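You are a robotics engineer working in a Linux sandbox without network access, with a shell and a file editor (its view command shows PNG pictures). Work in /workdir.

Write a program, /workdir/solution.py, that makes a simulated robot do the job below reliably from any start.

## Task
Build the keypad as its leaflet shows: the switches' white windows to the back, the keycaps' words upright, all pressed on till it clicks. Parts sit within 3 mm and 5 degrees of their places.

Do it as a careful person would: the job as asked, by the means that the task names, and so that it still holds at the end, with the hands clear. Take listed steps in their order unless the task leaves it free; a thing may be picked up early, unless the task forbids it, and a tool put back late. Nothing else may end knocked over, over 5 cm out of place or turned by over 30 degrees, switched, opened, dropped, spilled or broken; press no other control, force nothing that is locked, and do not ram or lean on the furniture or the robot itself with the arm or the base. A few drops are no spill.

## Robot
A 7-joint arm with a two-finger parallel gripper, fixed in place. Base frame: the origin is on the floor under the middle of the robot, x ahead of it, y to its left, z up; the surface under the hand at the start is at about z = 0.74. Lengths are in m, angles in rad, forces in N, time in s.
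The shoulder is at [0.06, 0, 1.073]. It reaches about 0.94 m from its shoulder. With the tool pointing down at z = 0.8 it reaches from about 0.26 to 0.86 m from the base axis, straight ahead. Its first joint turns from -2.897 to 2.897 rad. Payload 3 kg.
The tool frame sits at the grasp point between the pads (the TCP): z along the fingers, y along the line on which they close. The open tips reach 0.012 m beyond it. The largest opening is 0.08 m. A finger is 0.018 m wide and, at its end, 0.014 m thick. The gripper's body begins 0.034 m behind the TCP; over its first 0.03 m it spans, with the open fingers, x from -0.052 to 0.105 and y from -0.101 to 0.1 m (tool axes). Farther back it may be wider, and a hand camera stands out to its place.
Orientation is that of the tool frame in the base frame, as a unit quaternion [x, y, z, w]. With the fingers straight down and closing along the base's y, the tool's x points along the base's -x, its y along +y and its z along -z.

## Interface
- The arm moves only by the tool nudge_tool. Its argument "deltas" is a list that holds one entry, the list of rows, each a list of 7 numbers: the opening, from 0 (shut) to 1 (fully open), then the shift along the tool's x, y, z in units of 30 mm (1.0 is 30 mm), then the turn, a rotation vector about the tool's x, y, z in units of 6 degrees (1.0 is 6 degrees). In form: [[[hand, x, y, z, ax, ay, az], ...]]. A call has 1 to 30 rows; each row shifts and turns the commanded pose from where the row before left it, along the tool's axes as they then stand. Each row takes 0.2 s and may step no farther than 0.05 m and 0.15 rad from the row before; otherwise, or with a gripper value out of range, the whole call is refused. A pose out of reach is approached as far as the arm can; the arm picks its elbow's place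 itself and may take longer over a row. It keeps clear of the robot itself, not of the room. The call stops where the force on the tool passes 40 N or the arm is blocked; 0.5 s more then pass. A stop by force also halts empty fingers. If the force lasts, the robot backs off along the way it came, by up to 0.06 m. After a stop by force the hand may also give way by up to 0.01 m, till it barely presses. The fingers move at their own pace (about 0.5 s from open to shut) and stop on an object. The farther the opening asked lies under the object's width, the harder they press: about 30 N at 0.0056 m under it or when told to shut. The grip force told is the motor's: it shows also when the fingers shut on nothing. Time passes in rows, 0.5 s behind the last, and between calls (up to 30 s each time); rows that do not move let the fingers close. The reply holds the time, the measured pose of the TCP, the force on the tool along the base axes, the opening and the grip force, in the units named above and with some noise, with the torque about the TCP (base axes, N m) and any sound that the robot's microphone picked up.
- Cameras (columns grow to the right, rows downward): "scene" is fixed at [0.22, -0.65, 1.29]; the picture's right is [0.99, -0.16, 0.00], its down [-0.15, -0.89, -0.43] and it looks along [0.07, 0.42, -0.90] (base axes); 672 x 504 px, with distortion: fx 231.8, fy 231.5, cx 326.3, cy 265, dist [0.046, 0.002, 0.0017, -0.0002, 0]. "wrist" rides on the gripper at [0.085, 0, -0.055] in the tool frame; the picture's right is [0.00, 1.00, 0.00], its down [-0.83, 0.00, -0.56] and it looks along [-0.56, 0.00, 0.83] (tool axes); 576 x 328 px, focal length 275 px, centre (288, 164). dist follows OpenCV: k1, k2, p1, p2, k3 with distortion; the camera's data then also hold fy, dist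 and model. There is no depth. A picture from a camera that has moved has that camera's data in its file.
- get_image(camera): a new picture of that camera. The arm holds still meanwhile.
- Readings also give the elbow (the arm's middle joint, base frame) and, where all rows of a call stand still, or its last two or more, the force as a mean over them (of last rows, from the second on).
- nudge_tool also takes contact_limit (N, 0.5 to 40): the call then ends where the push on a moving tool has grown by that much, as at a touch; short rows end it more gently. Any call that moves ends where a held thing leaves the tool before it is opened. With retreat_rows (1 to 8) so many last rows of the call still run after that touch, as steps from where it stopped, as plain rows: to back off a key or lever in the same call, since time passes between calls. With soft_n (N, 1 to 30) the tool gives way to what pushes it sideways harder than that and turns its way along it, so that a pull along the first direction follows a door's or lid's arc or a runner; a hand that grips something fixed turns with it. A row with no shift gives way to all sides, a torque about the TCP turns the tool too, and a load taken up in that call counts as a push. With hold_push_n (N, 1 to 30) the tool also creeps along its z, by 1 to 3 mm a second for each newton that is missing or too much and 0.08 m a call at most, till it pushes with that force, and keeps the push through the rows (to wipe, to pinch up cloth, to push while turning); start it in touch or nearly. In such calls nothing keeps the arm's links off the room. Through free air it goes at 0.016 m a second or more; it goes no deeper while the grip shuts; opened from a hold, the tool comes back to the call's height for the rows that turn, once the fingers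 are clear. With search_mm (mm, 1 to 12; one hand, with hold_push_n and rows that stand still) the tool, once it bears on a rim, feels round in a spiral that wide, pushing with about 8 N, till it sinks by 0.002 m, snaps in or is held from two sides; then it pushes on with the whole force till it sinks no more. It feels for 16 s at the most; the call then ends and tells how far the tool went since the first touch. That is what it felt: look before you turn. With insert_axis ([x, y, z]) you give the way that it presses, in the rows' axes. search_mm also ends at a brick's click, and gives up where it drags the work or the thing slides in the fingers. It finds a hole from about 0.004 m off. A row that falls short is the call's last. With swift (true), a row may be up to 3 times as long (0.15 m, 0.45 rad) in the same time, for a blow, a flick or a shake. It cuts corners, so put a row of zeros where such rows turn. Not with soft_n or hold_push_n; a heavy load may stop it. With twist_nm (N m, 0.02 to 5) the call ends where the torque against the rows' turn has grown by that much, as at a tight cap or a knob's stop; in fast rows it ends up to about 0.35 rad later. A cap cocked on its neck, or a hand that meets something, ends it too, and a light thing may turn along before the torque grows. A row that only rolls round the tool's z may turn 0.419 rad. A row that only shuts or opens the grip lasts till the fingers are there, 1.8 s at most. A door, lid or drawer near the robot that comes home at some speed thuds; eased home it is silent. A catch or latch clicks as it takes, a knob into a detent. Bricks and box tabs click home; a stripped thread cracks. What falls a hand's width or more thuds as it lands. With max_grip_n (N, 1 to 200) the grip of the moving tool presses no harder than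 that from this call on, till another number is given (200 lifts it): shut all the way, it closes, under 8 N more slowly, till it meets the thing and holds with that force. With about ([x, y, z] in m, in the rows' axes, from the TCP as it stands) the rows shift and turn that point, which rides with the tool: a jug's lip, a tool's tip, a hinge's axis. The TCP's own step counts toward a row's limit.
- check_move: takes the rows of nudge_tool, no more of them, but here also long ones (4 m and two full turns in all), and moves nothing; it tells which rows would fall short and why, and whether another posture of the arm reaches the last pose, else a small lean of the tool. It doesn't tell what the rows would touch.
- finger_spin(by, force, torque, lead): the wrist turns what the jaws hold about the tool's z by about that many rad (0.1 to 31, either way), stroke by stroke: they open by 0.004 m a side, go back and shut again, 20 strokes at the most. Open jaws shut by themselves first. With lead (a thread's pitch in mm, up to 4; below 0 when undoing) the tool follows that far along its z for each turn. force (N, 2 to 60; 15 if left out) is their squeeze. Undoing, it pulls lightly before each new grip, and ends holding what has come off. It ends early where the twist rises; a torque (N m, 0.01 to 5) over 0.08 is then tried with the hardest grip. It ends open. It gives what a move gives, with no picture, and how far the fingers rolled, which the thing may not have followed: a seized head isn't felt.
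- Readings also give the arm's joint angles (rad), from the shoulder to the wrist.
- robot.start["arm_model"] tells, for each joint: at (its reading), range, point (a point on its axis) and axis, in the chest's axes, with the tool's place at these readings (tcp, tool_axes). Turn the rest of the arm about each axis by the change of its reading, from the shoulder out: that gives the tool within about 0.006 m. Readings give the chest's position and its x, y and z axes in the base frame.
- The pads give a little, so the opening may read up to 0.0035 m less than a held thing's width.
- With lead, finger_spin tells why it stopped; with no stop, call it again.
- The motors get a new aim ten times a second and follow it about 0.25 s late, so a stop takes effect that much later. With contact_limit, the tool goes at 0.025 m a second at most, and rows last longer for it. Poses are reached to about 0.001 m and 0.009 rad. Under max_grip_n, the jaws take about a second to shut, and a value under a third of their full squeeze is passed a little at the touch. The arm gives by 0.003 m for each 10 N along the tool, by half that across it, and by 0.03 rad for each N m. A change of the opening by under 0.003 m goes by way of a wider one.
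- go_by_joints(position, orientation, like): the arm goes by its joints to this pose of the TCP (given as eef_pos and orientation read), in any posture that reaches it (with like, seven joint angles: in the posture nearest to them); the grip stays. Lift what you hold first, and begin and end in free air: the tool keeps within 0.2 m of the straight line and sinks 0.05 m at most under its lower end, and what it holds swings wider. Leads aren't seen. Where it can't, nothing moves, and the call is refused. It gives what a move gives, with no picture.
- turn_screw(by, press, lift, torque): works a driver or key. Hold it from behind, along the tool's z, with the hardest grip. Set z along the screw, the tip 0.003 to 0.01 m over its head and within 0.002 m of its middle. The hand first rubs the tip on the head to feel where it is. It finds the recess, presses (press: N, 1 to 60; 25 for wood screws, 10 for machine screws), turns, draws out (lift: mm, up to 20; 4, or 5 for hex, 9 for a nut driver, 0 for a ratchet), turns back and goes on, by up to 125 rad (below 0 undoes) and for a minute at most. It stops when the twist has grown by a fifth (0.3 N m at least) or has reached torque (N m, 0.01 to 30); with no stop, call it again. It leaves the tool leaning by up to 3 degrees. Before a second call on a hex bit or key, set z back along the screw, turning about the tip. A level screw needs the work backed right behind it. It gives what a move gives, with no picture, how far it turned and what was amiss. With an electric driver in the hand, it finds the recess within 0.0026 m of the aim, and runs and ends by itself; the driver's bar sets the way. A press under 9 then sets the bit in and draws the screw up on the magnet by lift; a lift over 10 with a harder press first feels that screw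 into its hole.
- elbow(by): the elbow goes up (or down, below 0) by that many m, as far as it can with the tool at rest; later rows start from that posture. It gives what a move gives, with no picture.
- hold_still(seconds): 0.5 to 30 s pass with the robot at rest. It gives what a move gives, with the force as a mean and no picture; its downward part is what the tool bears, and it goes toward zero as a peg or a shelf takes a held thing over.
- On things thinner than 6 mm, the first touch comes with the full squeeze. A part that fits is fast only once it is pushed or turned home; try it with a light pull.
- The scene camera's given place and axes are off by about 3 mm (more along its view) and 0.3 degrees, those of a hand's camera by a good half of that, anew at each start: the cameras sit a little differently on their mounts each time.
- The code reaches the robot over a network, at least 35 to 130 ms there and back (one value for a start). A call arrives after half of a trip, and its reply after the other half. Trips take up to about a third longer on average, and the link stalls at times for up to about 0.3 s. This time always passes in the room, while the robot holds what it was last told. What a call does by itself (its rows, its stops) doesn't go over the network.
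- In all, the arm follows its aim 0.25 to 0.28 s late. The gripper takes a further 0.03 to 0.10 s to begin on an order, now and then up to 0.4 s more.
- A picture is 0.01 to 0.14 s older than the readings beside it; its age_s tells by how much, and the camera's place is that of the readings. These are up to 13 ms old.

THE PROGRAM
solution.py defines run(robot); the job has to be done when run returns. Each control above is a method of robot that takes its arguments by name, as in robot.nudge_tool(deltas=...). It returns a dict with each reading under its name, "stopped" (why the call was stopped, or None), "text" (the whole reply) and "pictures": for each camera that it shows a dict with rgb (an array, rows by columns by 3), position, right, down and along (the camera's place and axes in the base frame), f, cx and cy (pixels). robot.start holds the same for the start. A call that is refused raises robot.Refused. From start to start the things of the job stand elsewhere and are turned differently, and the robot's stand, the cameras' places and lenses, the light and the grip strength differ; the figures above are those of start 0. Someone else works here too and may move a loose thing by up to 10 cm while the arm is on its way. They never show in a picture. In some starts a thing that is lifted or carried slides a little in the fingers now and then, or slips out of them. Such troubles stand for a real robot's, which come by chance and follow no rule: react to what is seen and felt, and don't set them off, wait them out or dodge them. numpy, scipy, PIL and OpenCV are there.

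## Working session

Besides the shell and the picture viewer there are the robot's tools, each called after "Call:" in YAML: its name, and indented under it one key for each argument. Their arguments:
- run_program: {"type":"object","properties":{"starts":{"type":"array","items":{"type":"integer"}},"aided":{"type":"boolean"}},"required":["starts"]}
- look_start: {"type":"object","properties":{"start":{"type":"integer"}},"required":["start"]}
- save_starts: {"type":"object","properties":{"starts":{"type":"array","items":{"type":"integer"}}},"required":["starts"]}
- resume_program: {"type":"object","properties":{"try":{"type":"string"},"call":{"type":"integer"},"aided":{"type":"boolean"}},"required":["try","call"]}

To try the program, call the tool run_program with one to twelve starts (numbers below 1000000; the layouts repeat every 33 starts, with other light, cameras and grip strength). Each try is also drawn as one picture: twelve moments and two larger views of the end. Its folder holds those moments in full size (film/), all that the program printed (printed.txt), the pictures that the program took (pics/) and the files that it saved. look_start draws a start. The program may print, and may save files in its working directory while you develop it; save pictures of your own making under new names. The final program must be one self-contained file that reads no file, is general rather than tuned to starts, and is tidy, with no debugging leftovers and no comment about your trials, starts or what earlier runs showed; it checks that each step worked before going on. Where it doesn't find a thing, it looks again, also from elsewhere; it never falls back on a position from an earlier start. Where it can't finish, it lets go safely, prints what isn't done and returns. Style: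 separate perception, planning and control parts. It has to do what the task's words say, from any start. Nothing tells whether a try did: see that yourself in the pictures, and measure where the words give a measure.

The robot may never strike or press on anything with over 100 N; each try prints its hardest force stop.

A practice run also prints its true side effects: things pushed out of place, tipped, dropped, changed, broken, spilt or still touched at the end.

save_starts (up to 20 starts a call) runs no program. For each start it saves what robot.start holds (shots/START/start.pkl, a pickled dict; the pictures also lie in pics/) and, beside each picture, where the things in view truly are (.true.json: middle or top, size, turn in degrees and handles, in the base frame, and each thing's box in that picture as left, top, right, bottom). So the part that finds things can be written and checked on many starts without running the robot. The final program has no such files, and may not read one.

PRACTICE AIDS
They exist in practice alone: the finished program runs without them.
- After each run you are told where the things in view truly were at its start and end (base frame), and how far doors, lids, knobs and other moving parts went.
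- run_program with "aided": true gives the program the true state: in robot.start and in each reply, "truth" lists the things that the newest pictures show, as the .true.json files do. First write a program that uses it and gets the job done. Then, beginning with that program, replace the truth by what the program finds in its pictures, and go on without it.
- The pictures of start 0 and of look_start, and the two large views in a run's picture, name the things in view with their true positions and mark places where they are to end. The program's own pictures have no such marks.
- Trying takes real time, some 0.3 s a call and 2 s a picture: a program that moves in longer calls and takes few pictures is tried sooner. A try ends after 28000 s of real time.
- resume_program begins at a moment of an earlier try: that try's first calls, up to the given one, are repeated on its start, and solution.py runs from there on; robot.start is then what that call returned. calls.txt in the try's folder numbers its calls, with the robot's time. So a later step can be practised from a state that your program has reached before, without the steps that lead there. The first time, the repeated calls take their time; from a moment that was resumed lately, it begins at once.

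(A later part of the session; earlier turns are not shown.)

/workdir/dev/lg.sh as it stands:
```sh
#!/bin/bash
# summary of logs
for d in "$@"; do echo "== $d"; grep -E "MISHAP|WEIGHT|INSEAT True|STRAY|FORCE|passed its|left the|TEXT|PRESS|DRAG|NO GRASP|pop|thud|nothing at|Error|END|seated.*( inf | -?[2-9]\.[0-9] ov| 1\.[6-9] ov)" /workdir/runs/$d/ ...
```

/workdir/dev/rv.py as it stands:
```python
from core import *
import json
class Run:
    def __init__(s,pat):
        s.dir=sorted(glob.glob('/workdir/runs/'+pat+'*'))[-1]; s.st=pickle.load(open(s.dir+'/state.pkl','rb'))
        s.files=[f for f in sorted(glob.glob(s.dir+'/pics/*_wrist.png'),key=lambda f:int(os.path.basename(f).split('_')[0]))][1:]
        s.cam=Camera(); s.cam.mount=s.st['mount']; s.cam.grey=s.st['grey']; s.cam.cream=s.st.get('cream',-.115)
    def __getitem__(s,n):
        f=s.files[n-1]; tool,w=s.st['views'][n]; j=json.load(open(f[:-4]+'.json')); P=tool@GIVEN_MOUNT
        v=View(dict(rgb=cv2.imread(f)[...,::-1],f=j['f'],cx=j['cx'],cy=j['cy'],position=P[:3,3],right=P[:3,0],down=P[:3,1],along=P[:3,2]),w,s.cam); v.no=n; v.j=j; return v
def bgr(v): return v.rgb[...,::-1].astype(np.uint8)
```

```bash
cd /workdir && cat src/41_plan.py src/42_place.py
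```

```text
class Relief:
    """The height of whatever stands on the bench, on a grid round the keypad's first place."""

    CELL, HALF = 1 * MM, 750

    def __init__(self, frame, height):
        self.frame, self.heights = frame, np.full((2 * self.HALF,) * 2, height, np.float32)

    def cells(self, points):
        local = apply(inverse(self.frame), points)[..., :2]
        return np.clip(np.rint(local / self.CELL).astype(int) + self.HALF, 0, 2 * self.HALF - 1)

    def window(self, points, margin):
        """The slices of the grid that hold some points, and the places of their cells."""
        cells, margin = self.cells(points).reshape(-1, 2), int(margin / self.CELL)
        slices = tuple(map(slice, np.maximum(cells.min(0) - margin, 0), np.minimum(cells.max(0) + margin + 1, 2 * self.HALF)))
        return slices, apply(self.frame, np.stack([*((np.mgrid[slices] - self.HALF) * self.CELL), 0 * self.heights[slices]], -1))

    def under(self, points):
        return self.heights[tuple(np.moveaxis(self.cells(points), -1, 0))]

    def copy(self, least=0.0):
        return Relief(self.frame, np.maximum(self.heights, least))

    def add(self, shape, pose, margin=1 * MM):
        """Raises the relief to a shape at its pose, grown by a margin."""
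        slices, places = self.window(apply(pose, shape.corners), margin)
        above = places.reshape(-1, 3) + Z
        tops = above[:, 2] - np.concatenate([shape.cast(eyes, -pose[2:3, :3])[0] for eyes in
                                             np.array_split(apply(inverse(pose), above), 1 + len(above) // 4000)])
        tops = ndimage.maximum_filter(tops.reshape(places.shape[:2]), 2 * int(margin / self.CELL) + 1)
        self.heights[slices] = np.maximum(self.heights[slices], tops)
        return self

    def gaps(self, poses, points):
        """For each pose of the tool: how far the lowest of its points stays above the relief."""
        poses = np.reshape(poses, (-1, 4, 4))
        points = points @ poses[:, :3, :3].mT + poses[:, None, :3, 3]
        return (points[..., 2] - self.under(points)).min(1)


def viewpoint(target, facing, slant, height, pitch=0.0):
    """The tool's pose from which the camera, at a height over a target, sees it at a slant from the plumb."""
    axes = tool_down(facing) @ turn(Y * pitch)
    eye = target + turn(Z * facing) @ (-height * np.tan(slant), 0, height)
    return pose_of(eye - axes @ GIVEN_MOUNT[:3, 3], axes)


def plan_view(kinematics, relief, place, small, facings):
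    """A pose for a close look at a place, from another side than those already used; None if there is none."""
    outward, poses, costs = heading(place - kinematics.shoulder), [], []
    heights, best_slant = ((0.122, 0.15, 0.19), 32 if facings else 16) if small else ((0.2, 0.25), 28)
    for twist, slant, height, pitch in itertools.product(range(-105, 196, 15), (16, 28, 36, 44, 52), heights, (0, -12, -24)):
        if slant + pitch < 45:
            poses.append(viewpoint(place, outward + twist * DEG, slant * DEG, height, pitch * DEG))
            apart = min((abs(wrapped(outward + twist * DEG - facing)) for facing in facings), default=np.pi) / DEG
            costs.append(abs(slant - best_slant) / 10 - pitch / 12 + height / 0.03 + abs(twist) / 90 + max(80 - apart, 0) / 15)
    poses = np.array(poses)[np.argsort(costs)]
    poses = poses[relief.gaps(poses, hand_points(FULL_OPENING)) > 3 * MM]
    for first in range(0, len(poses), 200):
        reached = kinematics.solve(poses[first:first + 200])[1]
        if reached.any():
            return poses[first + reached.argmax()]
    return None


def plan_last_look(keypad, seated, small):
    """The tool's pose beside the keypad, turned as at a seat, from which the camera sees both the seat and the held part."""
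    if not small:
        return shifted(seated, 0.11 * Z - 0.125 * keypad[:3, 1])
    pose = shifted(seated, 40 * MM * Z - 45 * MM * seated[:3, 0])
    back = apply(inverse(keypad), pose[:3, 3])[1]
    return shifted(pose, (np.copysign(65 * MM, back) - back) * keypad[:3, 1])


def plan_route(kinematics, relief, start, end, points):
    """Poses that lead up from one pose, along clear of the relief and down to another; None if there are none."""
    tops = [shifted(pose, Z * np.clip(2 * MM - gap, 0, 0.07)) for pose, gap in zip((start, end), relief.gaps([start, end], points))]
    least = min(2 * MM, *relief.gaps(tops, points)) - 1 * MM
    best = (np.inf, None)
    for farthest, rise in ((1, 0), (1, 0.015), (1, 0.04), (0.72, 0.015), (0.66, 0.04), (0.58, 0.08), (0.5, 0.14)):
        vias = [kinematics.from_polar(bearing, min(distance, farthest), height + rise, *rest)
                for bearing, distance, height, *rest in map(kinematics.polar, tops)]
        stops = [tops[0], *vias, tops[1]] if rise else tops
        poses = np.array([pose for pair in itertools.pairwise(stops) for pose in kinematics.sweep(*pair)[1:]])
        if best[0] and relief.gaps(poses, points).min() >= least:
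            strained = np.count_nonzero(~kinematics.solve(poses)[1][:-1])
            best = min(best, (strained, [tops[0], *poses, end]), key=lambda pair: pair[0])
    return best[1]


def plan_straightening(kinematics, relief, pose, joints):
    """A pose to which the arm can swing by its joints, clear of the relief, to get its elbow upright; None if there is none."""
    bearing, distance, height, *rest = kinematics.polar(pose)
    for farthest, rise in ((1, 0.03), (0.65, 0.08), (0.5, 0.15)):
        target = kinematics.from_polar(bearing, min(distance, farthest), min(height + rise, 1.05), *rest)
        upright, fits = kinematics.solve(target)
        if fits[0] and relief.gaps(kinematics.forward(np.linspace(joints, upright[0], 20))[0], hand_points(FULL_OPENING)).min() > 0:
            return target
    return None


@dataclass
class Grasp:
    hold: Hold
    grip: np.ndarray                  # the tool in the hold's frame, once the pads have squared the part up
    tool: np.ndarray                  # the tool in the room, as the fingers close
    opening: float
    mounts: bool                      # whether the part can go straight to its seat


def both_ways(*values):
    return np.array([0, *(sign * value for value in values for sign in (1, -1))], float)


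def best_rest(kind, hold, grip):
    """The turn about the closing line at which a part is best set down with the hand clear of the bench, and its cost."""
    corners, hand = apply(inverse(hold.frame), kind.shape.corners), apply(grip, REST_POINTS)
    for tilt, cost in kind.rests.items():
        for angle in (tilt * DEG, -tilt * DEG):
            up = np.array([-np.sin(angle), 0, np.cos(angle)])
            if (hand @ up).min() > (corners @ up).min() + 0.5 * MM:
                return angle, cost
    return None, np.inf


def grips(kind, hold, pose):
    """The ways to lay the pads on a hold whose frame is at a pose: (cost, grip, whether it mounts the part)."""
    aside = np.arange(-12, 13, 3) * MM if hold.length < 0.02 else np.arange(-60, 61, 15) * MM
    for flip, pitch in itertools.product((0, np.pi), np.arange(-180, 180, 6) * DEG):
        axes = tool_down(flip) @ turn(Y * pitch)
        if (pose[:3, :3] @ axes)[2, 2] > -np.cos(52 * DEG):
            continue
        if pitch == 0 and (abs(pose[2, 1]) < np.sin(5 * DEG) or not kind.small):
            for offset, (rank, tips) in itertools.product(hold.places, enumerate(hold.tips)):
                yield abs(offset) / 0.012 + rank - 10, pose_of((offset, 0, tips + TIP), axes), True
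        across, along = hold.face @ axes[:, 0], hold.face @ axes[:, 2]
        for offset, depth in itertools.product(aside, np.array([0, 1.5, 3, 4.5, 6, 8]) * MM):
            under = hold.face[(np.abs(across - offset) < PAD_WIDTH / 2 - 0.5 * MM) & (along < depth - 0.5 * MM)]
            grip = pose_of(hold.middle + axes @ (offset, 0, depth - TIP), axes)
            if len(under) >= 8 and depth - (under @ axes[:, 2]).min() > 1.6 * MM and grip[2, 3] + TIP * axes[2, 2] - abs(axes[2, 0]) * PAD_WIDTH / 2 > hold.deepest:
                lopsided = abs(under[:, 0].mean()) / (0.2 * hold.length) + np.linalg.norm(hold.frame[:3, 3]) / 0.04
                yield (2 * max(1 - len(under) / 36, 0) + lopsided + 0.5 * abs(offset) / aside.max()
                       + best_rest(kind, hold, grip)[1]), grip, False


def grasp_options(kind, hold, pose):
    """Grasps by a hold, also such that meet the part askew or off its middle and right it as they shut: (cost, grasp)."""
    frame = pose @ hold.frame
    ways = [way for way in grips(kind, hold, frame) if way[0] < np.inf]
    wide, boxy = hold.width > 0.03, kind.small and kind.folds == 4
    rolls = both_ways(2, 4, 5.5) if wide else both_ways(6, 12, 18) if kind.small else both_ways(6)
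    skews, slides = both_ways(10, 20) if boxy else both_ways(), both_ways(4, 8.5) if wide else both_ways()
    for roll, skew, slide in itertools.product(rolls * DEG, skews * DEG, slides * MM):
        lean = frame @ turned(X * roll + Z * skew, hold.middle) @ pose_of(Y * slide)
        deeper = pose_of(Z * (hold.width / 2 + abs(slide)) * abs(np.sin(roll)))
        spread = hold.width + hold.length * abs(np.sin(skew)) + 2 * abs(slide)
        awkward = abs(roll) / (5 * DEG) + abs(skew) / (8 * DEG) + abs(slide) / (4 * MM)
        if abs(lean[2, 1]) > np.sin(24 * DEG) or abs(roll) > 7 * DEG and abs(lean[2, 1]) > abs(frame[2, 1]):
            continue
        for cost, grip, mounts in ways:
            if not (mounts and (roll or skew)):
                tool = lean @ grip @ deeper
                cost += awkward + np.arccos(min(-tool[2, 2], 1)) / (40 * DEG)
                for margin, penalty in ((7 * MM, 0), (4 * MM, 1)):
                    if spread + margin <= FULL_OPENING:
                        yield cost + penalty, Grasp(hold, grip @ deeper, tool, spread + margin, mounts)


def plan_grasp(kinematics, relief, kind, pose, seat, failed=()):
    """The best grasp that the arm reaches with the hand clear of the relief, if possible unlike failed ones; None if there is none."""
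    options = sorted((option for hold in kind.holds for option in grasp_options(kind, hold, pose)), key=lambda option: option[0])
    best = (25, None)
    for first in range(0, len(options), 1000):
        if options[first][0] > best[0]:
            break
        costs, grasps = map(np.array, zip(*options[first:first + 1000]))
        tools, openings = np.array([grasp.tool for grasp in grasps]), np.array([grasp.opening for grasp in grasps])
        costs[~kinematics.within_reach(tools)] = np.inf
        for tool in failed:
            costs += 8 * ((np.linalg.norm(tools[:, :3, 3] - tool[:3, 3], axis=1) < 6 * MM) & (np.abs(tools[:, :3, 1] @ tool[:3, 1]) > 0.97))
        for opening in np.unique(openings):
            alike = np.flatnonzero((openings == opening) & (costs < best[0]))
            if len(alike):
                gaps = relief.gaps(tools[alike], hand_points(opening, grasps[alike[0]].hold.width))
                costs[alike] += np.where(gaps < 0.5 * MM, np.inf, 2 * ramp(gaps, 2 * MM, 0.5 * MM))
        for index in np.array_split(np.argsort(costs), 10):
            index = index[costs[index] < best[0]]
            if len(index):
                seated = [seat @ grasp.grip if grasp.mounts else grasp.tool for grasp in grasps[index]]
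                index = index[kinematics.solve(tools[index])[1] & kinematics.solve(seated)[1]]
            if len(index):
                best = (costs[index[0]], grasps[index[0]])
    return best[1]


def best_stroke(kinematics, relief, kind, pose):
    """The shift along the bench that best brings a part within reach and away from other things."""
    corners, inward = apply(pose, kind.shape.corners), unit((kinematics.shoulder - pose[:3, 3]) * (1, 1, 0))
    ring = pose[:3, 3] + np.c_[circle(2 * kind.radius + 0.03, count=36), np.zeros(36)]

    def drawback(stroke):
        blocked = ramp(relief.under(corners + stroke).max() - corners[:, 2].min(), 1 * MM, 4 * MM)
        crowded = np.mean(relief.under(ring + stroke) > corners[:, 2].min() + 3 * MM)
        return 2 * blocked + 4 * crowded + max(np.hypot(*(pose[:3, 3] + stroke - kinematics.shoulder)[:2]) - 0.72, 0) / 0.01

    return min((turn(Z * angle * DEG) @ inward * (0.02 if kind.small else 0.028) for angle in range(0, 360, 20)), key=drawback)


def plan_drag(kinematics, relief, kind, pose):
    """The poses between which the shut fingertips, bearing on a part's top, draw it aside; None if there are none."""
    outward, stroke = heading(pose[:3, 3] - kinematics.shoulder), best_stroke(kinematics, relief, kind, pose)
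    top = np.r_[pose[:2, 3], apply(pose, kind.shape.corners)[:, 2].max()] if kind.small else pose[:3, 3] - stroke / 2
    ends = np.array([(x, y, TIP) for x in np.array([-0.5, 0.5]) * PAD_WIDTH for y in (-FINGER_THICKNESS, FINGER_THICKNESS)])
    for lean, twist in itertools.product(np.arange(5, 46, 5) * DEG, np.array([0, 90, -90, 180]) * DEG):
        axes = turn(Z * outward) @ turn(-Y * lean) @ tool_down(twist)
        edge = ends[np.argsort(ends @ axes[2])[:2]].mean(0)
        start = pose_of(top - axes @ edge, axes)
        poses = [shifted(start, 10 * MM * Z), start, shifted(start, stroke)]
        if kinematics.solve(poses)[1].all() and relief.gaps(poses, hand_points(0)).min() > -1 * MM:
            return poses[1:]
    return None


def prising(hold, grip, share=1.0):
    """The tool's move, in its own frame, that levers a held board up about the end with the socket."""
    return inverse(hold.frame @ grip) @ turned(-Y * share * 32 * DEG, SOCKET_END) @ hold.frame @ grip


def plan_set_down(kinematics, relief, kind, hold, grip, prise=False):
    """The tool's pose for setting a held part down on free bench, turned as on the keypad; None if there is none."""
    hand = hand_points(hold.width + 6 * MM, hold.width)
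    rest = turned(Y * (best_rest(kind, hold, grip)[0] or 0)) @ inverse(hold.frame) @ pose_of(-SOCKET_END * prise / 2)
    rest[2, 3] -= min(lowest(kind.shape, rest), apply(rest @ hold.frame @ grip, hand)[:, 2].min() - 0.5 * MM)
    rest[:2, 3] -= inverse(hold.frame)[:2, 3] * (not kind.small)
    slices, places = relief.window(apply(relief.frame, [(-0.45, -0.3, 0), (0.3, 0.15, 0)]), 0)
    room = ndimage.distance_transform_edt(np.pad(relief.heights[slices] < BENCH + 2 * MM, 1))[1:-1, 1:-1] * relief.CELL
    places, room = places[::15, ::15].reshape(-1, 3), room[::15, ::15].ravel()
    needed = 0.03 if kind.small else 0.14 if prise else 0.1
    costs = (np.abs(np.linalg.norm((places - kinematics.shoulder)[:, :2], axis=1) - 0.52) / 0.05
             + np.linalg.norm(places - relief.frame[:3, 3], axis=1) / 0.15
             + 8 * ramp(room, needed + 0.025, needed / 2) + 2 * ramp(room, 0.12, 0.05))
    yaws = heading(relief.frame[:3, 0]) + heading(hold.frame[:3, 0]) + np.array(sorted(range(-180, 180, 15), key=abs)) * DEG
    corners = apply(inverse(hold.frame @ grip), kind.shape.corners)
    for place in places[np.argsort(costs)[:150:3]]:
        tools = np.array([pose_of(place, turn(Z * yaw)) @ rest @ hold.frame @ grip for yaw in yaws])
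        good = relief.gaps(tools, corners) > -1 * MM
        for poses in [tools, tools @ prising(hold, grip)][:1 + prise]:
            good &= kinematics.solve(poses)[1] & (relief.gaps(poses, hand) > 0)
        if good.any():
            return tools[good.argmax()]
    return None


class Workplace:
    """What is known of the bench: the keypad and its progress, the floor round it and what stands tall."""

    TRAVEL_LEVEL = BENCH + 55 * MM

    def __init__(self, keypad):
        self.keypad, self.done = keypad, 0
        self.frame = pose_of((*keypad[:2, 3], BENCH), keypad[:3, :3])
        self.bounds = apply(self.frame, [(-0.7, -0.36, 0), (0.6, 0.5, 0)])
        self.floor = Relief(self.frame, BENCH + CLUTTER_HEIGHT)
        self.tall = Relief(self.frame, BENCH)
        self.leaflet = None

    @property
    def fixtures(self):
        return [(keypad_shape(self.done), self.keypad)] + [(LEAFLET, self.leaflet)] * (self.leaflet is not None)

    def seat(self, step):
        return self.keypad @ step.seat

    def is_fitted(self, pose):
        """Whether a pose is that of a small part already put in."""
        return any(step.kind.small and np.linalg.norm((self.seat(step) - pose)[:3, 3]) < 6 * MM for step in STEPS[:self.done])

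    def note_floor(self, views, points, margin, without=()):
        """Brings the floor round some points up to date."""
        slices, places = self.floor.window(points, margin)
        heights = floor_heights(views, places, [*without, self.fixtures[0]])
        self.floor.heights[slices] = np.where(np.isnan(heights), self.floor.heights[slices], heights)

    def note_tall(self, leaflet):
        """Keeps the hand off the leaflet, off whatever stands in line with it, and off walls beside the bench."""
        self.leaflet = leaflet
        slices, places = self.floor.window(apply(self.frame, [(-1, -1, 0), (1, 1, 0)]), 0)
        covered = self.floor.heights > BENCH + 1 * MM
        wide = cv2.morphologyEx(np.uint8(covered), cv2.MORPH_OPEN, np.ones((70, 70))) > 0
        behind = apply(inverse(leaflet), places)[..., 1]
        self.tall.heights[wide] = BENCH + np.maximum(behind[wide] * LEAFLET_SLOPE, 0)
        shown = np.flatnonzero((self.floor.heights < BENCH + 1 * MM).sum(1) > 30)
        self.tall.heights[:shown[0]] = self.tall.heights[shown[-1]:] = BENCH + 1
        self.tall.add(LEAFLET, leaflet, 1 * MM)

    def obstacles(self, clutter=CLUTTER_HEIGHT):
        """The relief of everything, with things of unknown height taken to be so high."""
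        floor = np.where(self.floor.heights > BENCH + CLUTTER_HEIGHT - 1 * MM, BENCH + clutter, self.floor.heights)
        return self.tall.copy(floor).add(*self.fixtures[0])

    def airspace(self):
        return self.tall.copy(self.TRAVEL_LEVEL)
```

```bash
cd /workdir && W=200 dev/lg.sh 039_start79 | head -50; grep -nE "grasp|WEIGHT|let go|seen (board|plate)" runs/039_start79/log.txt | cut -c1-210 | head -70
```

```text
== 039_start79
[  42   91s p17]   WEIGHT 0.75
[  63  155s p20]   WEIGHT 0.67
[  82  210s p23]   WEIGHT 0.64
[ 106  272s p26]   WEIGHT 0.68
[ 127  324s p29]   WEIGHT 0.50
[ 127  324s p29] MISHAP there is no free place for the board [0.4696, -0.422, 0.7869] w 0.0568
[ 162  405s p40]   WEIGHT 0.40
[ 363  780s p88]   nothing at [715.12 -30.5  756.  ]
[ 373  814s p91] MISHAP the fingers met something beside the switch [0.4885, -0.1155, 0.7612] w 0.0227
[ 395  852s p100]   nothing at [ 541.93 -217.94  746.  ]
[ 395  852s p100]   STRAY lead [ 13. -18.  -6.] not found
[ 397  858s p101]   nothing at [ 577.99 -208.15  746.  ]
[ 397  858s p101]   STRAY lead [ 3. 18. -6.] not found
[ 426  941s p108]   nothing at [561.65 125.2  748.39]
[ 450 1014s p115]   nothing at [562.87 124.2  763.46]
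[ 567 1241s p142]   nothing at [ 542.65 -218.78  746.  ]
[ 567 1241s p142]   STRAY lead [ 14. -17.  -6.] not found
[ 569 1247s p143]   nothing at [ 600.75 -204.18  746.  ]
[ 569 1247s p143]   STRAY lead [-1. 41. -6.] not found
[ 631 1394s p156]   nothing at [570.05 124.38 746.  ]
[ 635 1408s p158]   nothing at [221.24  -9.52 746.  ]
[ 639 1420s p160]   nothing at [220.95 -57.52 746.  ]
[ 645 1442s p163]   nothing at [220.77 -87.52 746.  ]
[ 649 1458s p165]   nothing at [ 224.31 -163.55  756.  ]
[ 653 1472s p167]   nothing at [ 227.23 -343.57  751.  ]
[ 659 1496s p170]   nothing at [ 220.   -215.52  756.  ]
[ 663 1511s p172]   nothing at [ 228.3  -497.58  746.  ]
[ 668 1525s p174]   nothing at [ 229.09 -367.58  751.  ]
[ 687 1566s p183]   nothing at [ 543.66 -218.77  746.  ]
[ 687 1566s p183]   STRAY lead [ 14. -16.  -6.] not found
[ 690 1573s p184]   nothing at [ 575.7  -212.96  746.  ]
[ 690 1573s p184]   STRAY lead [ 8. 16. -6.] not found
[ 699 1606s p188]   nothing at [562.05 124.43 751.  ]
[ 703 1624s p190]   nothing at [ 220.55 -123.52  746.  ]
[ 723 1666s p199]   nothing at [ 533.91 -184.81  746.  ]
[ 723 1666s p199]   STRAY lead [-20. -26.  -6.] not found
[ 731 1697s p203]   nothing at [566.05 124.4  746.  ]
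[ 731 1697s p203] MISHAP no switch is to be seen [0.5421, 0.1198, 0.8168] w 0.0799
[ 761 1771s p215]   nothing at [566.05 124.4  746.  ]
[ 782 1819s p224]   nothing at [ 541.89 -217.82  746.  ]
[ 782 1819s p224]   STRAY lead [ 13. -18.  -6.] not found
[ 792 1859s p228]   nothing at [570.05 124.38 746.  ]
[ 796 1874s p230]   nothing at [221.23 -11.52 751.  ]
[ 800 1886s p232]   nothing at [222.95 -57.54 746.  ]
[ 808 1916s p236]   nothing at [220.78 -85.52 746.  ]
[ 814 1937s p239]   nothing at [ 220.3  -165.52  756.  ]
[ 819 1956s p241]   nothing at [ 227.22 -345.57  746.  ]
[ 823 1971s p243]   nothing at [ 220.   -215.52  756.  ]
[ 827 1982s p245]   nothing at [ 228.3  -497.58  746.  ]
6:[  34   61s p16]   seen board [15, 16] [ 753.1 -159.5  760.1] yaw 115.8 tilt 3.3 edge 0.60 ov 0.93  belief 1.76
7:[  34   61s p16]   grasp MOUNTS hold 0 r 0.690 twist 126 lean 3 pitch 0 askew 0 open 7.0 tip [36.  -3.2]
12:[  42   91s p17]   WEIGHT 0.75
15:[  48  111s p17]   let go [395.1  10.1 765. ] yaw 74.5 tilt 179.8 F [-0.7  0.4 -1.2]
16:[  55  126s p19]   seen board [18, 19] [403.6  45.9 748.9] yaw -105.5 tilt 3.7 edge 0.59 ov 0.61  belief 1.72
17:[  55  126s p19]   grasp MOUNTS hold 0 r 0.334 twist 73 lean 4 pitch 0 askew 0 open 7.0 tip [36.  -3.2]
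22:[  63  155s p20]   WEIGHT 0.67
24:[  67  168s p20]   let go [ 501.7 -100.1  772.1] yaw 179.7 tilt 179.6 F [-0.7  0.  -0.5]
25:[  73  177s p22]   seen board [21, 22] [538.2 -95.2 757.3] yaw 176.0 tilt 14.5 edge 0.59 ov 0.73  belief 1.68
26:[  73  177s p22]   grasp MOUNTS hold 0 r 0.452 twist 188 lean 15 pitch 0 askew 0 open 7.0 tip [36.  -3.2]
31:[  82  210s p23]   WEIGHT 0.64
37:[  91  234s p23]   let go [ 457.4 -425.6  764.9] yaw 104.5 tilt 180.0 F [-0.3 -0.1 -0.8]
38:[  98  246s p25]   seen board [24, 25] [ 448.  -389.2  757.4] yaw -75.4 tilt 17.5 edge 0.63 ov 0.62  belief 1.89
39:[  98  246s p25]   grasp MOUNTS hold 0 r 0.579 twist -28 lean 18 pitch 0 askew 0 open 7.0 tip [36.  -3.2]
44:[ 106  272s p26]   WEIGHT 0.68
47:[ 111  287s p26]   let go [ 474.8 -421.2  766.1] yaw 135.0 tilt 179.9 F [-0.8  0.6  0. ]
48:[ 117  295s p28]   seen board [27, 28] [ 447.3 -395.6  750.9] yaw -45.7 tilt 7.0 edge 0.66 ov 0.75  belief 2.03
49:[ 117  295s p28]   grasp MOUNTS hold 0 r 0.589 twist 0 lean 7 pitch 0 askew 0 open 7.0 tip [36.  -3.2]
54:[ 127  324s p29]   WEIGHT 0.50
56:[ 130  333s p29]   let go [441.9 -60.6 753.9] yaw 89.7 tilt 179.6 F [-0.5 -0.4 -0.5]
62:[ 152  374s p39]   seen board [38, 39] [441.8 -25.  743.5] yaw -90.6 tilt 1.5 edge 0.59 ov 0.90  belief 1.72
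63:[ 152  374s p39]   grasp MOUNTS hold 0 r 0.383 twist 93 lean 2 pitch 0 askew 0 open 7.0 tip [ 0. -2.]
68:[ 162  405s p40]   WEIGHT 0.40
73:[ 188  437s p41]   let go [ 560.4 -205.9  772.1] yaw -90.4 tilt 179.5 F [-2.52  1.01  7.68]
80:[ 214  483s p53]   seen plate [52, 53] [ 441.5 -356.   745.8] yaw 97.6 tilt 0.3 edge 0.85 ov 0.97  belief 3.00
81:[ 214  483s p53]   grasp MOUNTS hold 0 r 0.504 twist -41 lean 0 pitch 0 askew 0 open 7.0 tip [24.  -3.2]
91:[ 240  523s p55]   let go [ 560.  -229.1  775.4] yaw -89.9 tilt 179.7 F [-0.6  -0.05 -0.14]
99:[ 266  570s p67]   grasp MOUNTS hold 0 r 0.568 twist -3 lean 0 pitch 0 askew 0 open 7.0 tip [ 7.7 -0.2]
109:[ 285  604s p69]   let go [ 543.9 -158.3  779.6] yaw 89.8 tilt 179.7 F [-1.83  1.95  3.64]
117:[ 299  640s p75]   grasp rest 34 hold 1 r 0.615 twist -52 lean 9 pitch 78 askew 0 open 7.0 tip [ 1.47 -0.06]
122:[ 309  671s p76]   let go [557.9 131.5 755.7] yaw -60.8 tilt 135.5 F [ 0.   0.2 -0.3]
124:[ 315  682s p78]   grasp rest 0 hold 1 r 0.517 twist -75 lean 2 pitch 30 askew 0 open 7.0 tip [ 2.25 -3.65]
129:[ 323  708s p79]   let go [558.8 121.5 756.5] yaw -135.5 tilt 150.1 F [ 0.3 -0.2  0.2]
131:[ 329  717s p81]   grasp MOUNTS hold 0 r 0.520 twist -58 lean 0 pitch 0 askew 0 open 7.0 tip [ 7.7 -0.2]
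141:[ 350  751s p83]   let go [ 575.7 -169.7  779.3] yaw 89.6 tilt 179.9 F [-0.94 -0.17  3.66]
150:[ 367  795s p90]   grasp rest 90 hold 1 r 0.442 twist 124 lean 14 pitch 138 askew 0 open 7.0 tip [-2.23  2.26]
169:[ 401  870s p103]   grasp rest -118 hold 1 r 0.436 twist 135 lean 11 pitch 162 askew 6 open 7.0 tip [-0.25  1.03]
176:[ 414  902s p104]   let go [561.6 117.9 756.8] yaw 89.3 tilt 135.9 F [-0.2 -0.3  0.4]
182:[ 431  959s p110]   grasp rest 34 hold 0 r 0.654 twist 83 lean 12 pitch 78 askew 0 open 7.0 tip [ 2.93 -0.37]
188:[ 439  977s p111]   let go [562.9 130.3 770.4] yaw -90.4 tilt 135.6 F [0.1 0.3 1.6]
194:[ 454 1030s p117]   grasp MOUNTS hold 0 r 0.601 twist 46 lean 0 pitch 0 askew 0 open 7.0 tip [ 7.7 -0.2]
204:[ 475 1069s p119]   let go [ 543.7 -180.9  779.4] yaw 89.4 tilt 179.8 F [-0.27  0.35  3.41]
210:[ 485 1085s p123]   grasp MOUNTS hold 0 r 0.391 twist 176 lean 0 pitch 0 askew 0 open 7.0 tip [ 7.7 -0.2]
220:[ 510 1132s p125]   let go [ 575.8 -190.8  779.8] yaw 89.8 tilt 179.7 F [-1.94 -0.18  1.9 ]
226:[ 520 1149s p129]   grasp MOUNTS hold 0 r 0.713 twist 125 lean 0 pitch 0 askew 0 open 7.0 tip [ 7.7 -0.2]
236:[ 542 1194s p131]   let go [ 543.7 -203.1  779.6] yaw 89.4 tilt 179.9 F [-0.22 -0.3   0.45]
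250:[ 573 1262s p145]   grasp rest 0 hold 0 r 0.496 twist -105 lean 3 pitch 30 askew 0 open 7.0 tip [ 2.25 -3.65]
255:[ 586 1297s p146]   let go [ 420.4 -323.8  755.4] yaw 179.8 tilt 150.1 F [ 0.1 -0.2 -0.1]
257:[ 592 1308s p148]   grasp MOUNTS hold 0 r 0.492 twist 40 lean 0 pitch 0 askew 0 open 7.0 tip [ 7.7 -0.2]
267:[ 615 1348s p150]   let go [ 576.  -213.1  780.4] yaw 89.8 tilt 180.0 F [-1.91 -0.17  3.28]
483:[1167 3000s p397]   grasp rest -42 hold 0 r 0.517 twist -113 lean 2 pitch 84 askew 0 open 7.0 tip [-4.79  2.76]
489:[1180 3034s p398]   let go [561.5 136.6 756.5] yaw 89.6 tilt 138.3 F [-0.6 -0.3  0.2]
491:[1186 3046s p400]   grasp MOUNTS hold 0 r 0.520 twist 76 lean 29 pitch 0 askew 0 open 7.0 tip [ 7.7 -0.2]
501:[1211 3091s p402]   let go [ 543.6 -224.8  779.6] yaw -91.0 tilt 179.6 F [1.07 0.33 5.19]
507:[1222 3113s p406]   grasp MOUNTS hold 0 r 0.784 twist 146 lean 0 pitch 0 askew 0 open 7.0 tip [ 8.3 -4. ]
517:[1247 3158s p408]   let go [ 543.5 -158.2  786.1] yaw 89.6 tilt 179.8 F [-0.61  1.59  1.27]
525:[1261 3190s p414]   grasp MOUNTS hold 0 r 0.445 twist 108 lean 0 pitch 0 askew 0 open 7.0 tip [ 8.3 -4. ]
534:[1279 3228s p416]   let go [ 575.8 -170.4  788.8] yaw 90.2 tilt 179.9 F [0.42 4.04 0.99]
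542:[1294 3273s p422]   grasp MOUNTS hold 0 r 0.694 twist 3 lean 0 pitch 0 askew 0 open 7.0 tip [ 8.3 -4. ]
552:[1313 3312s p424]   let go [ 543.5 -181.4  787.5] yaw 89.6 tilt 179.8 F [-1.13  0.8   1.63]
558:[1323 3332s p428]   grasp MOUNTS hold 0 r 0.465 twist 60 lean 0 pitch 0 askew 0 open 7.0 tip [ 8.3 -4. ]
567:[1340 3364s p430]   let go [ 575.6 -192.   787.2] yaw -90.3 tilt 179.9 F [0.08 0.07 0.65]
573:[1350 3385s p434]   grasp MOUNTS hold 0 r 0.462 twist 49 lean 0 pitch 0 askew 0 open 7.0 tip [ 8.3 -4. ]
583:[1369 3420s p436]   let go [ 543.6 -202.7  787.5] yaw -89.9 tilt 180.0 F [0.38 1.88 0.44]
589:[1379 3439s p440]   grasp MOUNTS hold 0 r 0.403 twist 142 lean 0 pitch 0 askew 0 open 7.0 tip [ 8.3 -4. ]
598:[1399 3479s p442]   let go [ 575.6 -214.2  788.3] yaw 89.8 tilt 179.7 F [-1.37  3.15  1.03]
605:[1411 3508s p447]   grasp rest 12 hold 0 r 0.643 twist 67 lean 7 pitch 18 askew 6 open 7.0 tip [ 6.   -2.29]
612:[1423 3533s p448]   let go [ 379.7 -401.9  756.8] yaw -90.7 tilt 174.0 F [ 0.2 -0.4 -0.2]
614:[1429 3545s p450]   grasp MOUNTS hold 0 r 0.517 twist -39 lean 0 pitch 0 askew 0 open 7.0 tip [ 8.3 -4. ]
624:[1447 3575s p452]   let go [ 543.5 -225.7  787.2] yaw 89.8 tilt 179.8 F [0.   0.75 0.21]
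```

```bash
cd /workdir && cat src/20_product.py; cat dev/v.py
```

```text
# ======================================================================================
# The product and the hand
# ======================================================================================

STUDS = [(-69, -19), (-69, 19), (69, -23), (69, 23)]
SHAFTS = [(46, 16), (46, -16)]
# A finger does not fit between the two rows. So the keys go on in zigzag from the left, each held
# by its right half, where the other row is still empty.
KEYS = {"red": (-54, -16), "white": (-43, 16), "green": (-32, -16), "purple": (-21, 16),
        "yellow": (-10, -16), "orange": (1, 16), "blue": (12, -16)}

BENCH = 0.74
BASE_HEIGHT, TRAY_HEIGHT, RAIL_HEIGHT = 12 * MM, 6 * MM, 12 * MM
CLUTTER_HEIGHT, LOW_CLUTTER = 26 * MM, 10 * MM       # a safe guess and a bold one at the height of unknown things
BASE = Shape([Solid("base", rounded(162.5, 70.3, 5.7), 0), Solid("stripe", square(136, 4.1, (0, -33.1)), 0.2)]
             + [Solid("brass", circle(7, at, 12), 0, 8) for at in STUDS]
             + [Solid("stud", circle(4, at, 12), 8, 15.6) for at in STUDS]
             + [Solid("stud", circle(4, at, 12), 15.6, 19.5, circle(1.9, at, 12)) for at in STUDS], 1.5)
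BOARD = Shape([Solid("green", square(150, 58), -1.6, 0), Solid("socket", square(7.5, 9, (-71, 0)), -4.8, -1.6)]
              + [Solid("bare", circle(4.4, at, 12), 0) for at in STUDS]
              + [Solid("bare", circle(4.8, at, 12), 0) for at in KEYS.values()]
              + [Solid("gold", circle(2.2, np.add(at, pad), 8), 0)
                 for at in KEYS.values() for pad in ((-3.8, 3.8), (2.5, 5.0))]
              + [Solid("encoder", square(12, at=at), 0, 5.5) for at in SHAFTS]
              + [Solid("shaft", circle(6, at, 12), 5.5, 19) for at in SHAFTS], 1.5)
PLATE = Shape([Solid("steel", square(150, 58), 0), Solid("feet", square(130, 40), -5, -4)]
              + [Solid("hole", circle(4.4, at, 12), 0.02) for at in STUDS]
              + [Solid("hole", square(14, at=at), 0.02) for at in [*KEYS.values(), *SHAFTS]], 1.5)
BOARD_WEIGHT, PLATE_WEIGHT = 0.22, 0.45               # in N
SOCKET_END = np.array([-75, 0, -1.6]) * MM            # the board's edge under which its socket stands out
SWITCH = Shape([Solid("black", circle(3.8, count=8), -9.25, -5.95),
                Solid("black", square(13.7), -5.95, -0.95),
                Solid("black", square(15.6), -0.95, 1.55),
                Solid("black", square(15.6), 1.55, 5.5, square(12.1)),
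                Solid("teal", square(7.2, 6.6), 5.5, 5.7),
                Solid("teal", square(4, 1.3), 5.7, 9.25), Solid("teal", square(1.3, 4), 5.7, 9.25),
                Solid("white", square(8.1, 3.2, (0, 5)), 4.5, 5.65)], 0.8)
CAP = Shape([Solid("side", square(18), -5.5, -1), Solid("side", square(18), -1, 5.5, square(13.8)),
             Solid("top", square(13.8), 5.5)], 0.8)
KNOB = Shape([Solid("knurl", circle(20.2, count=24), -8, 7),
              Solid("knurl", circle(20.2, count=24), 7, 8, circle(18, count=24)),
              Solid("white", circle(18, count=24), 8)], 0.8)
WORDS = dict(zip(KEYS, ("ERASE", "COPY", "WRITE", "TEST", "CHECK", "HALT", "EJECT")))
DARK_WORDS = ("COPY", "HALT", "CHECK")
WORD_LENGTH, CAP_TOP = 11.3 * MM, 5.5 * MM


class Hold:
    """Two opposite faces of a part by which the pads can take it (given in mm).

    The pads close along the y of its frame. With levels for the fingertips and places along its x,
    the best first, it serves to mount the part; without them, only to move or right it.
    """

    def __init__(self, width, length, low, high, tips=(), places=(0,), yaw=0.0, at=(0, 0), deepest=-np.inf):
        self.frame = pose_of(np.r_[at, 0] * MM, turn(Z * yaw * DEG))
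        self.width, self.length, self.deepest = width * MM, length * MM, deepest * MM
        self.tips, self.places = np.array(tips) * MM, np.array(places) * MM
        self.middle = Z * (low + high) / 2 * MM
        self.face = np.array([(u, 0, z) for u in np.arange(0.5 - length / 2, length / 2)
                              for z in np.arange(low + 0.25, high, 0.5)]) * MM - self.middle


@dataclass(eq=False)
class Kind:
    """A sort of part: how it looks, how it may lie, how it is held and how it goes in."""
    name: str
    shape: Shape
    looks: dict                       # its materials, each with the likeness that it shows and a weight
    holds: list
    radius: float
    folds: int                        # in how many turns about its z its outline is the same
    entry: float                      # how far above its seat it meets the rim, stud or shaft
    rests: dict                       # tilts in degrees at which it may be set down, and their costs
    word: str = ""
    double: "Kind" = None             # another part that can be mistaken for it

    @property
    def small(self):
        return self.radius < 0.02

    @cached_property
    def envelope(self):
        """A shape that holds it however it is turned."""
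        reach = 1.5 * self.radius / MM
        return Shape([Solid("air", circle(2 * reach), -reach, reach)], 20)

    @property
    def crown(self):
        """The point on which to press it."""
        return np.array([0 if self.small else 29 * MM, 0, self.shape.corners[:, 2].max() if self.small else 0])


BOARD_KIND = Kind("board", BOARD, {"green": ("green", 1), "encoder": ("not green", 2), "shaft": ("not green", 2)},
                  [Hold(58, 130, -1.6, 0, tips=(-3.2, -2.6, -2), places=(0, -12, 12, -24, 24, -36, 36))]
                  + [Hold(6, 3, 7, 19, yaw=yaw, at=at, deepest=6.5) for at in SHAFTS for yaw in range(0, 180, 30)],
                  radius=60 * MM, folds=2, entry=11.5 * MM, rests={0: 0})
PLATE_KIND = Kind("plate", PLATE, {"steel": ("steel", 1), "hole": ("not steel", 1)},
                  [Hold(58, 130, -2, 0, tips=(-3.2, -2.6, -2), places=(0, -12, 12, -24, 24, -36, 36))],
                  radius=60 * MM, folds=2, entry=9.5 * MM, rests={0: 0})
SWITCH_KIND = Kind("switch", SWITCH, {"black": ("black", 1), "teal": ("teal", 2), "white": ("window", 2)},
                   [Hold(15.6, 15, -1, 1.5, tips=[-0.2], places=[7.7]), Hold(15.6, 15, -1, 1.5, yaw=90)],
                   radius=10 * MM, folds=4, entry=5 * MM, rests={0: 0, 33.5: 3, 42: 3.5, 78: 8, 90: 8.5, 118: 11})
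TOPPLING = {0: 0, 12: 0.8, 24: 1.6, 36: 2.5, 42: 3, 90: 9, 108: 9.5, 120: 10.5}
KNOB_KIND = Kind("knob", KNOB, {"white": ("white", 1), "knurl": ("knurl", 0.5)},
                 [Hold(20.2, 3, -8, 7, tips=(3, 4), yaw=yaw) for yaw in range(0, 180, 30)],
                 radius=11 * MM, folds=24, entry=9.3 * MM, rests=TOPPLING)
CAP_KINDS = {colour: Kind(colour + " keycap", CAP, {"side": (colour, 1), "top": (colour, 1)},
                          [Hold(18, 18, -5.5, -1, tips=(-4, -3.4, -2.8), places=[8.3]), Hold(18, 18, -5.5, -1, yaw=90)],
                          radius=10 * MM, folds=4, entry=2.5 * MM, rests=TOPPLING, word=word,
                          double=KNOB_KIND if colour == "white" else None)
             for colour, word in WORDS.items()}


class Step:
    """A part and its seat in the keypad's frame (given in mm)."""

    def __init__(self, name, kind, at, height, yaw=0.0):
        self.name, self.kind = name, kind
        self.seat = pose_of(np.r_[at, height] * MM, turn(Z * yaw * DEG))


STEPS = ([Step("board", BOARD_KIND, (0, 0), 9.6), Step("plate", PLATE_KIND, (0, 0), 14.3)]
         + [Step(f"switch for the {colour} key", SWITCH_KIND, at, 15.25) for colour, at in KEYS.items()]
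         + [Step(f"{colour} keycap", CAP_KINDS[colour], at, 27.15) for colour, at in KEYS.items()]
         + [Step("front knob", KNOB_KIND, SHAFTS[1], 27, yaw=-30), Step("back knob", KNOB_KIND, SHAFTS[0], 27, yaw=90)])
SEAT_PLAY = 1.9 * MM


@cache
def keypad_shape(count):
    """The keypad after so many steps."""
    return Shape(BASE.solids + [solid.moved(step.seat[:3, 3]) for step in STEPS[:count] for solid in step.kind.shape.solids
                                if count < 2 or solid.material not in ("bare", "gold", "socket", "feet")], 1.2)


LEAFLET = Shape([Solid("paper", square(420, 203, (0, 98.5)), 10, 265, square(420, 56, (0, 172)))], 6)
LEAFLET_SLOPE = np.tan(60 * DEG)

CAMERA_AXIS = unit(np.array([-0.5624, 0, 0.8269]))
GIVEN_MOUNT = pose_of((0.085, 0, -0.055), np.array([Y, np.cross(CAMERA_AXIS, Y), CAMERA_AXIS]).T)
FULL_OPENING = 0.08


def finger_shape(opening):
    gap = opening / MM / 2
    return Shape([solid for side in (1, -1) for solid in (
        Solid("finger", square(18, 16, (0, side * (gap + 8))), -8, 9.5, square(18, 14.5, (0, side * (gap + 7.25)))),
        Solid("finger", square(21, 16, (0, side * (gap + 19))), -40, -7, square(18, 9, (0, side * (gap + 12)))))], 4)


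def box_points(xs, ys, zs, spacing):
    """Points through a box that is given by its bounds in mm."""
    ranges = [np.linspace(low, high, int((high - low) / spacing) + 2) for low, high in (xs, ys, zs)]
    return np.stack(np.meshgrid(*ranges), -1).reshape(-1, 3) * MM


TIP, PAD_WIDTH, FINGER_THICKNESS = 12.3 * MM, 18 * MM, 14.3 * MM
HAND_POINTS = np.vstack([box_points((-50, 37), (-95, 95), (-32.1, -32), 12), box_points((-52, 40), (-102, 102), (-90, -47), 50),
                         box_points((62, 77), (-27, 27), (-34.1, -34), 12), box_points((92, 107), (-27, 27), (-53.1, -53), 12),
                         box_points((-65, 110), (-65, 65), (-130, -85), 70), box_points((-65, 65), (-65, 65), (-280, -180), 130)])


def hand_points(opening, shut=None):
    """Points of the hand that may touch things as the fingers go from one opening to another."""
    inner, outer = (opening if shut is None else shut) / MM / 2, opening / MM / 2
    finger = np.vstack([box_points((-9, 9), (inner, outer + FINGER_THICKNESS / MM), (TIP / MM, TIP / MM), 3),
                        box_points((-9, 9), (outer, outer + 16), (-8, 5), 9), box_points((-10, 10), (outer + 8, outer + 26), (-22, -22), 11)])
    return np.unique(np.vstack([HAND_POINTS, finger, finger * (1, -1, 1)]), axis=0)


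REST_POINTS = np.unique(hand_points(0) * (1, 0, 1), axis=0)
import sys; sys.path.insert(0,'/workdir/dev')
from rv import *
ims=[]
for a in sys.argv[2:]:
    pat,ns=a.split(':'); R=Run(pat)
    for n in ns.split(','):
        im=np.ascontiguousarray(((R[int(n)].rgb[::-1,::-1,::-1]/255)**.8*255).astype(np.uint8)); cv2.putText(im,pat[-2:]+':'+n,(3,14),0,.5,(0,0,255)); ims.append(im)
tile(ims,int(sys.argv[1]))
```

```bash
cd /workdir/dev && python v.py 4 039_start79:15,16,18,19,21,22,24,25,27,28,38,39 
```

```text
(no output)
```

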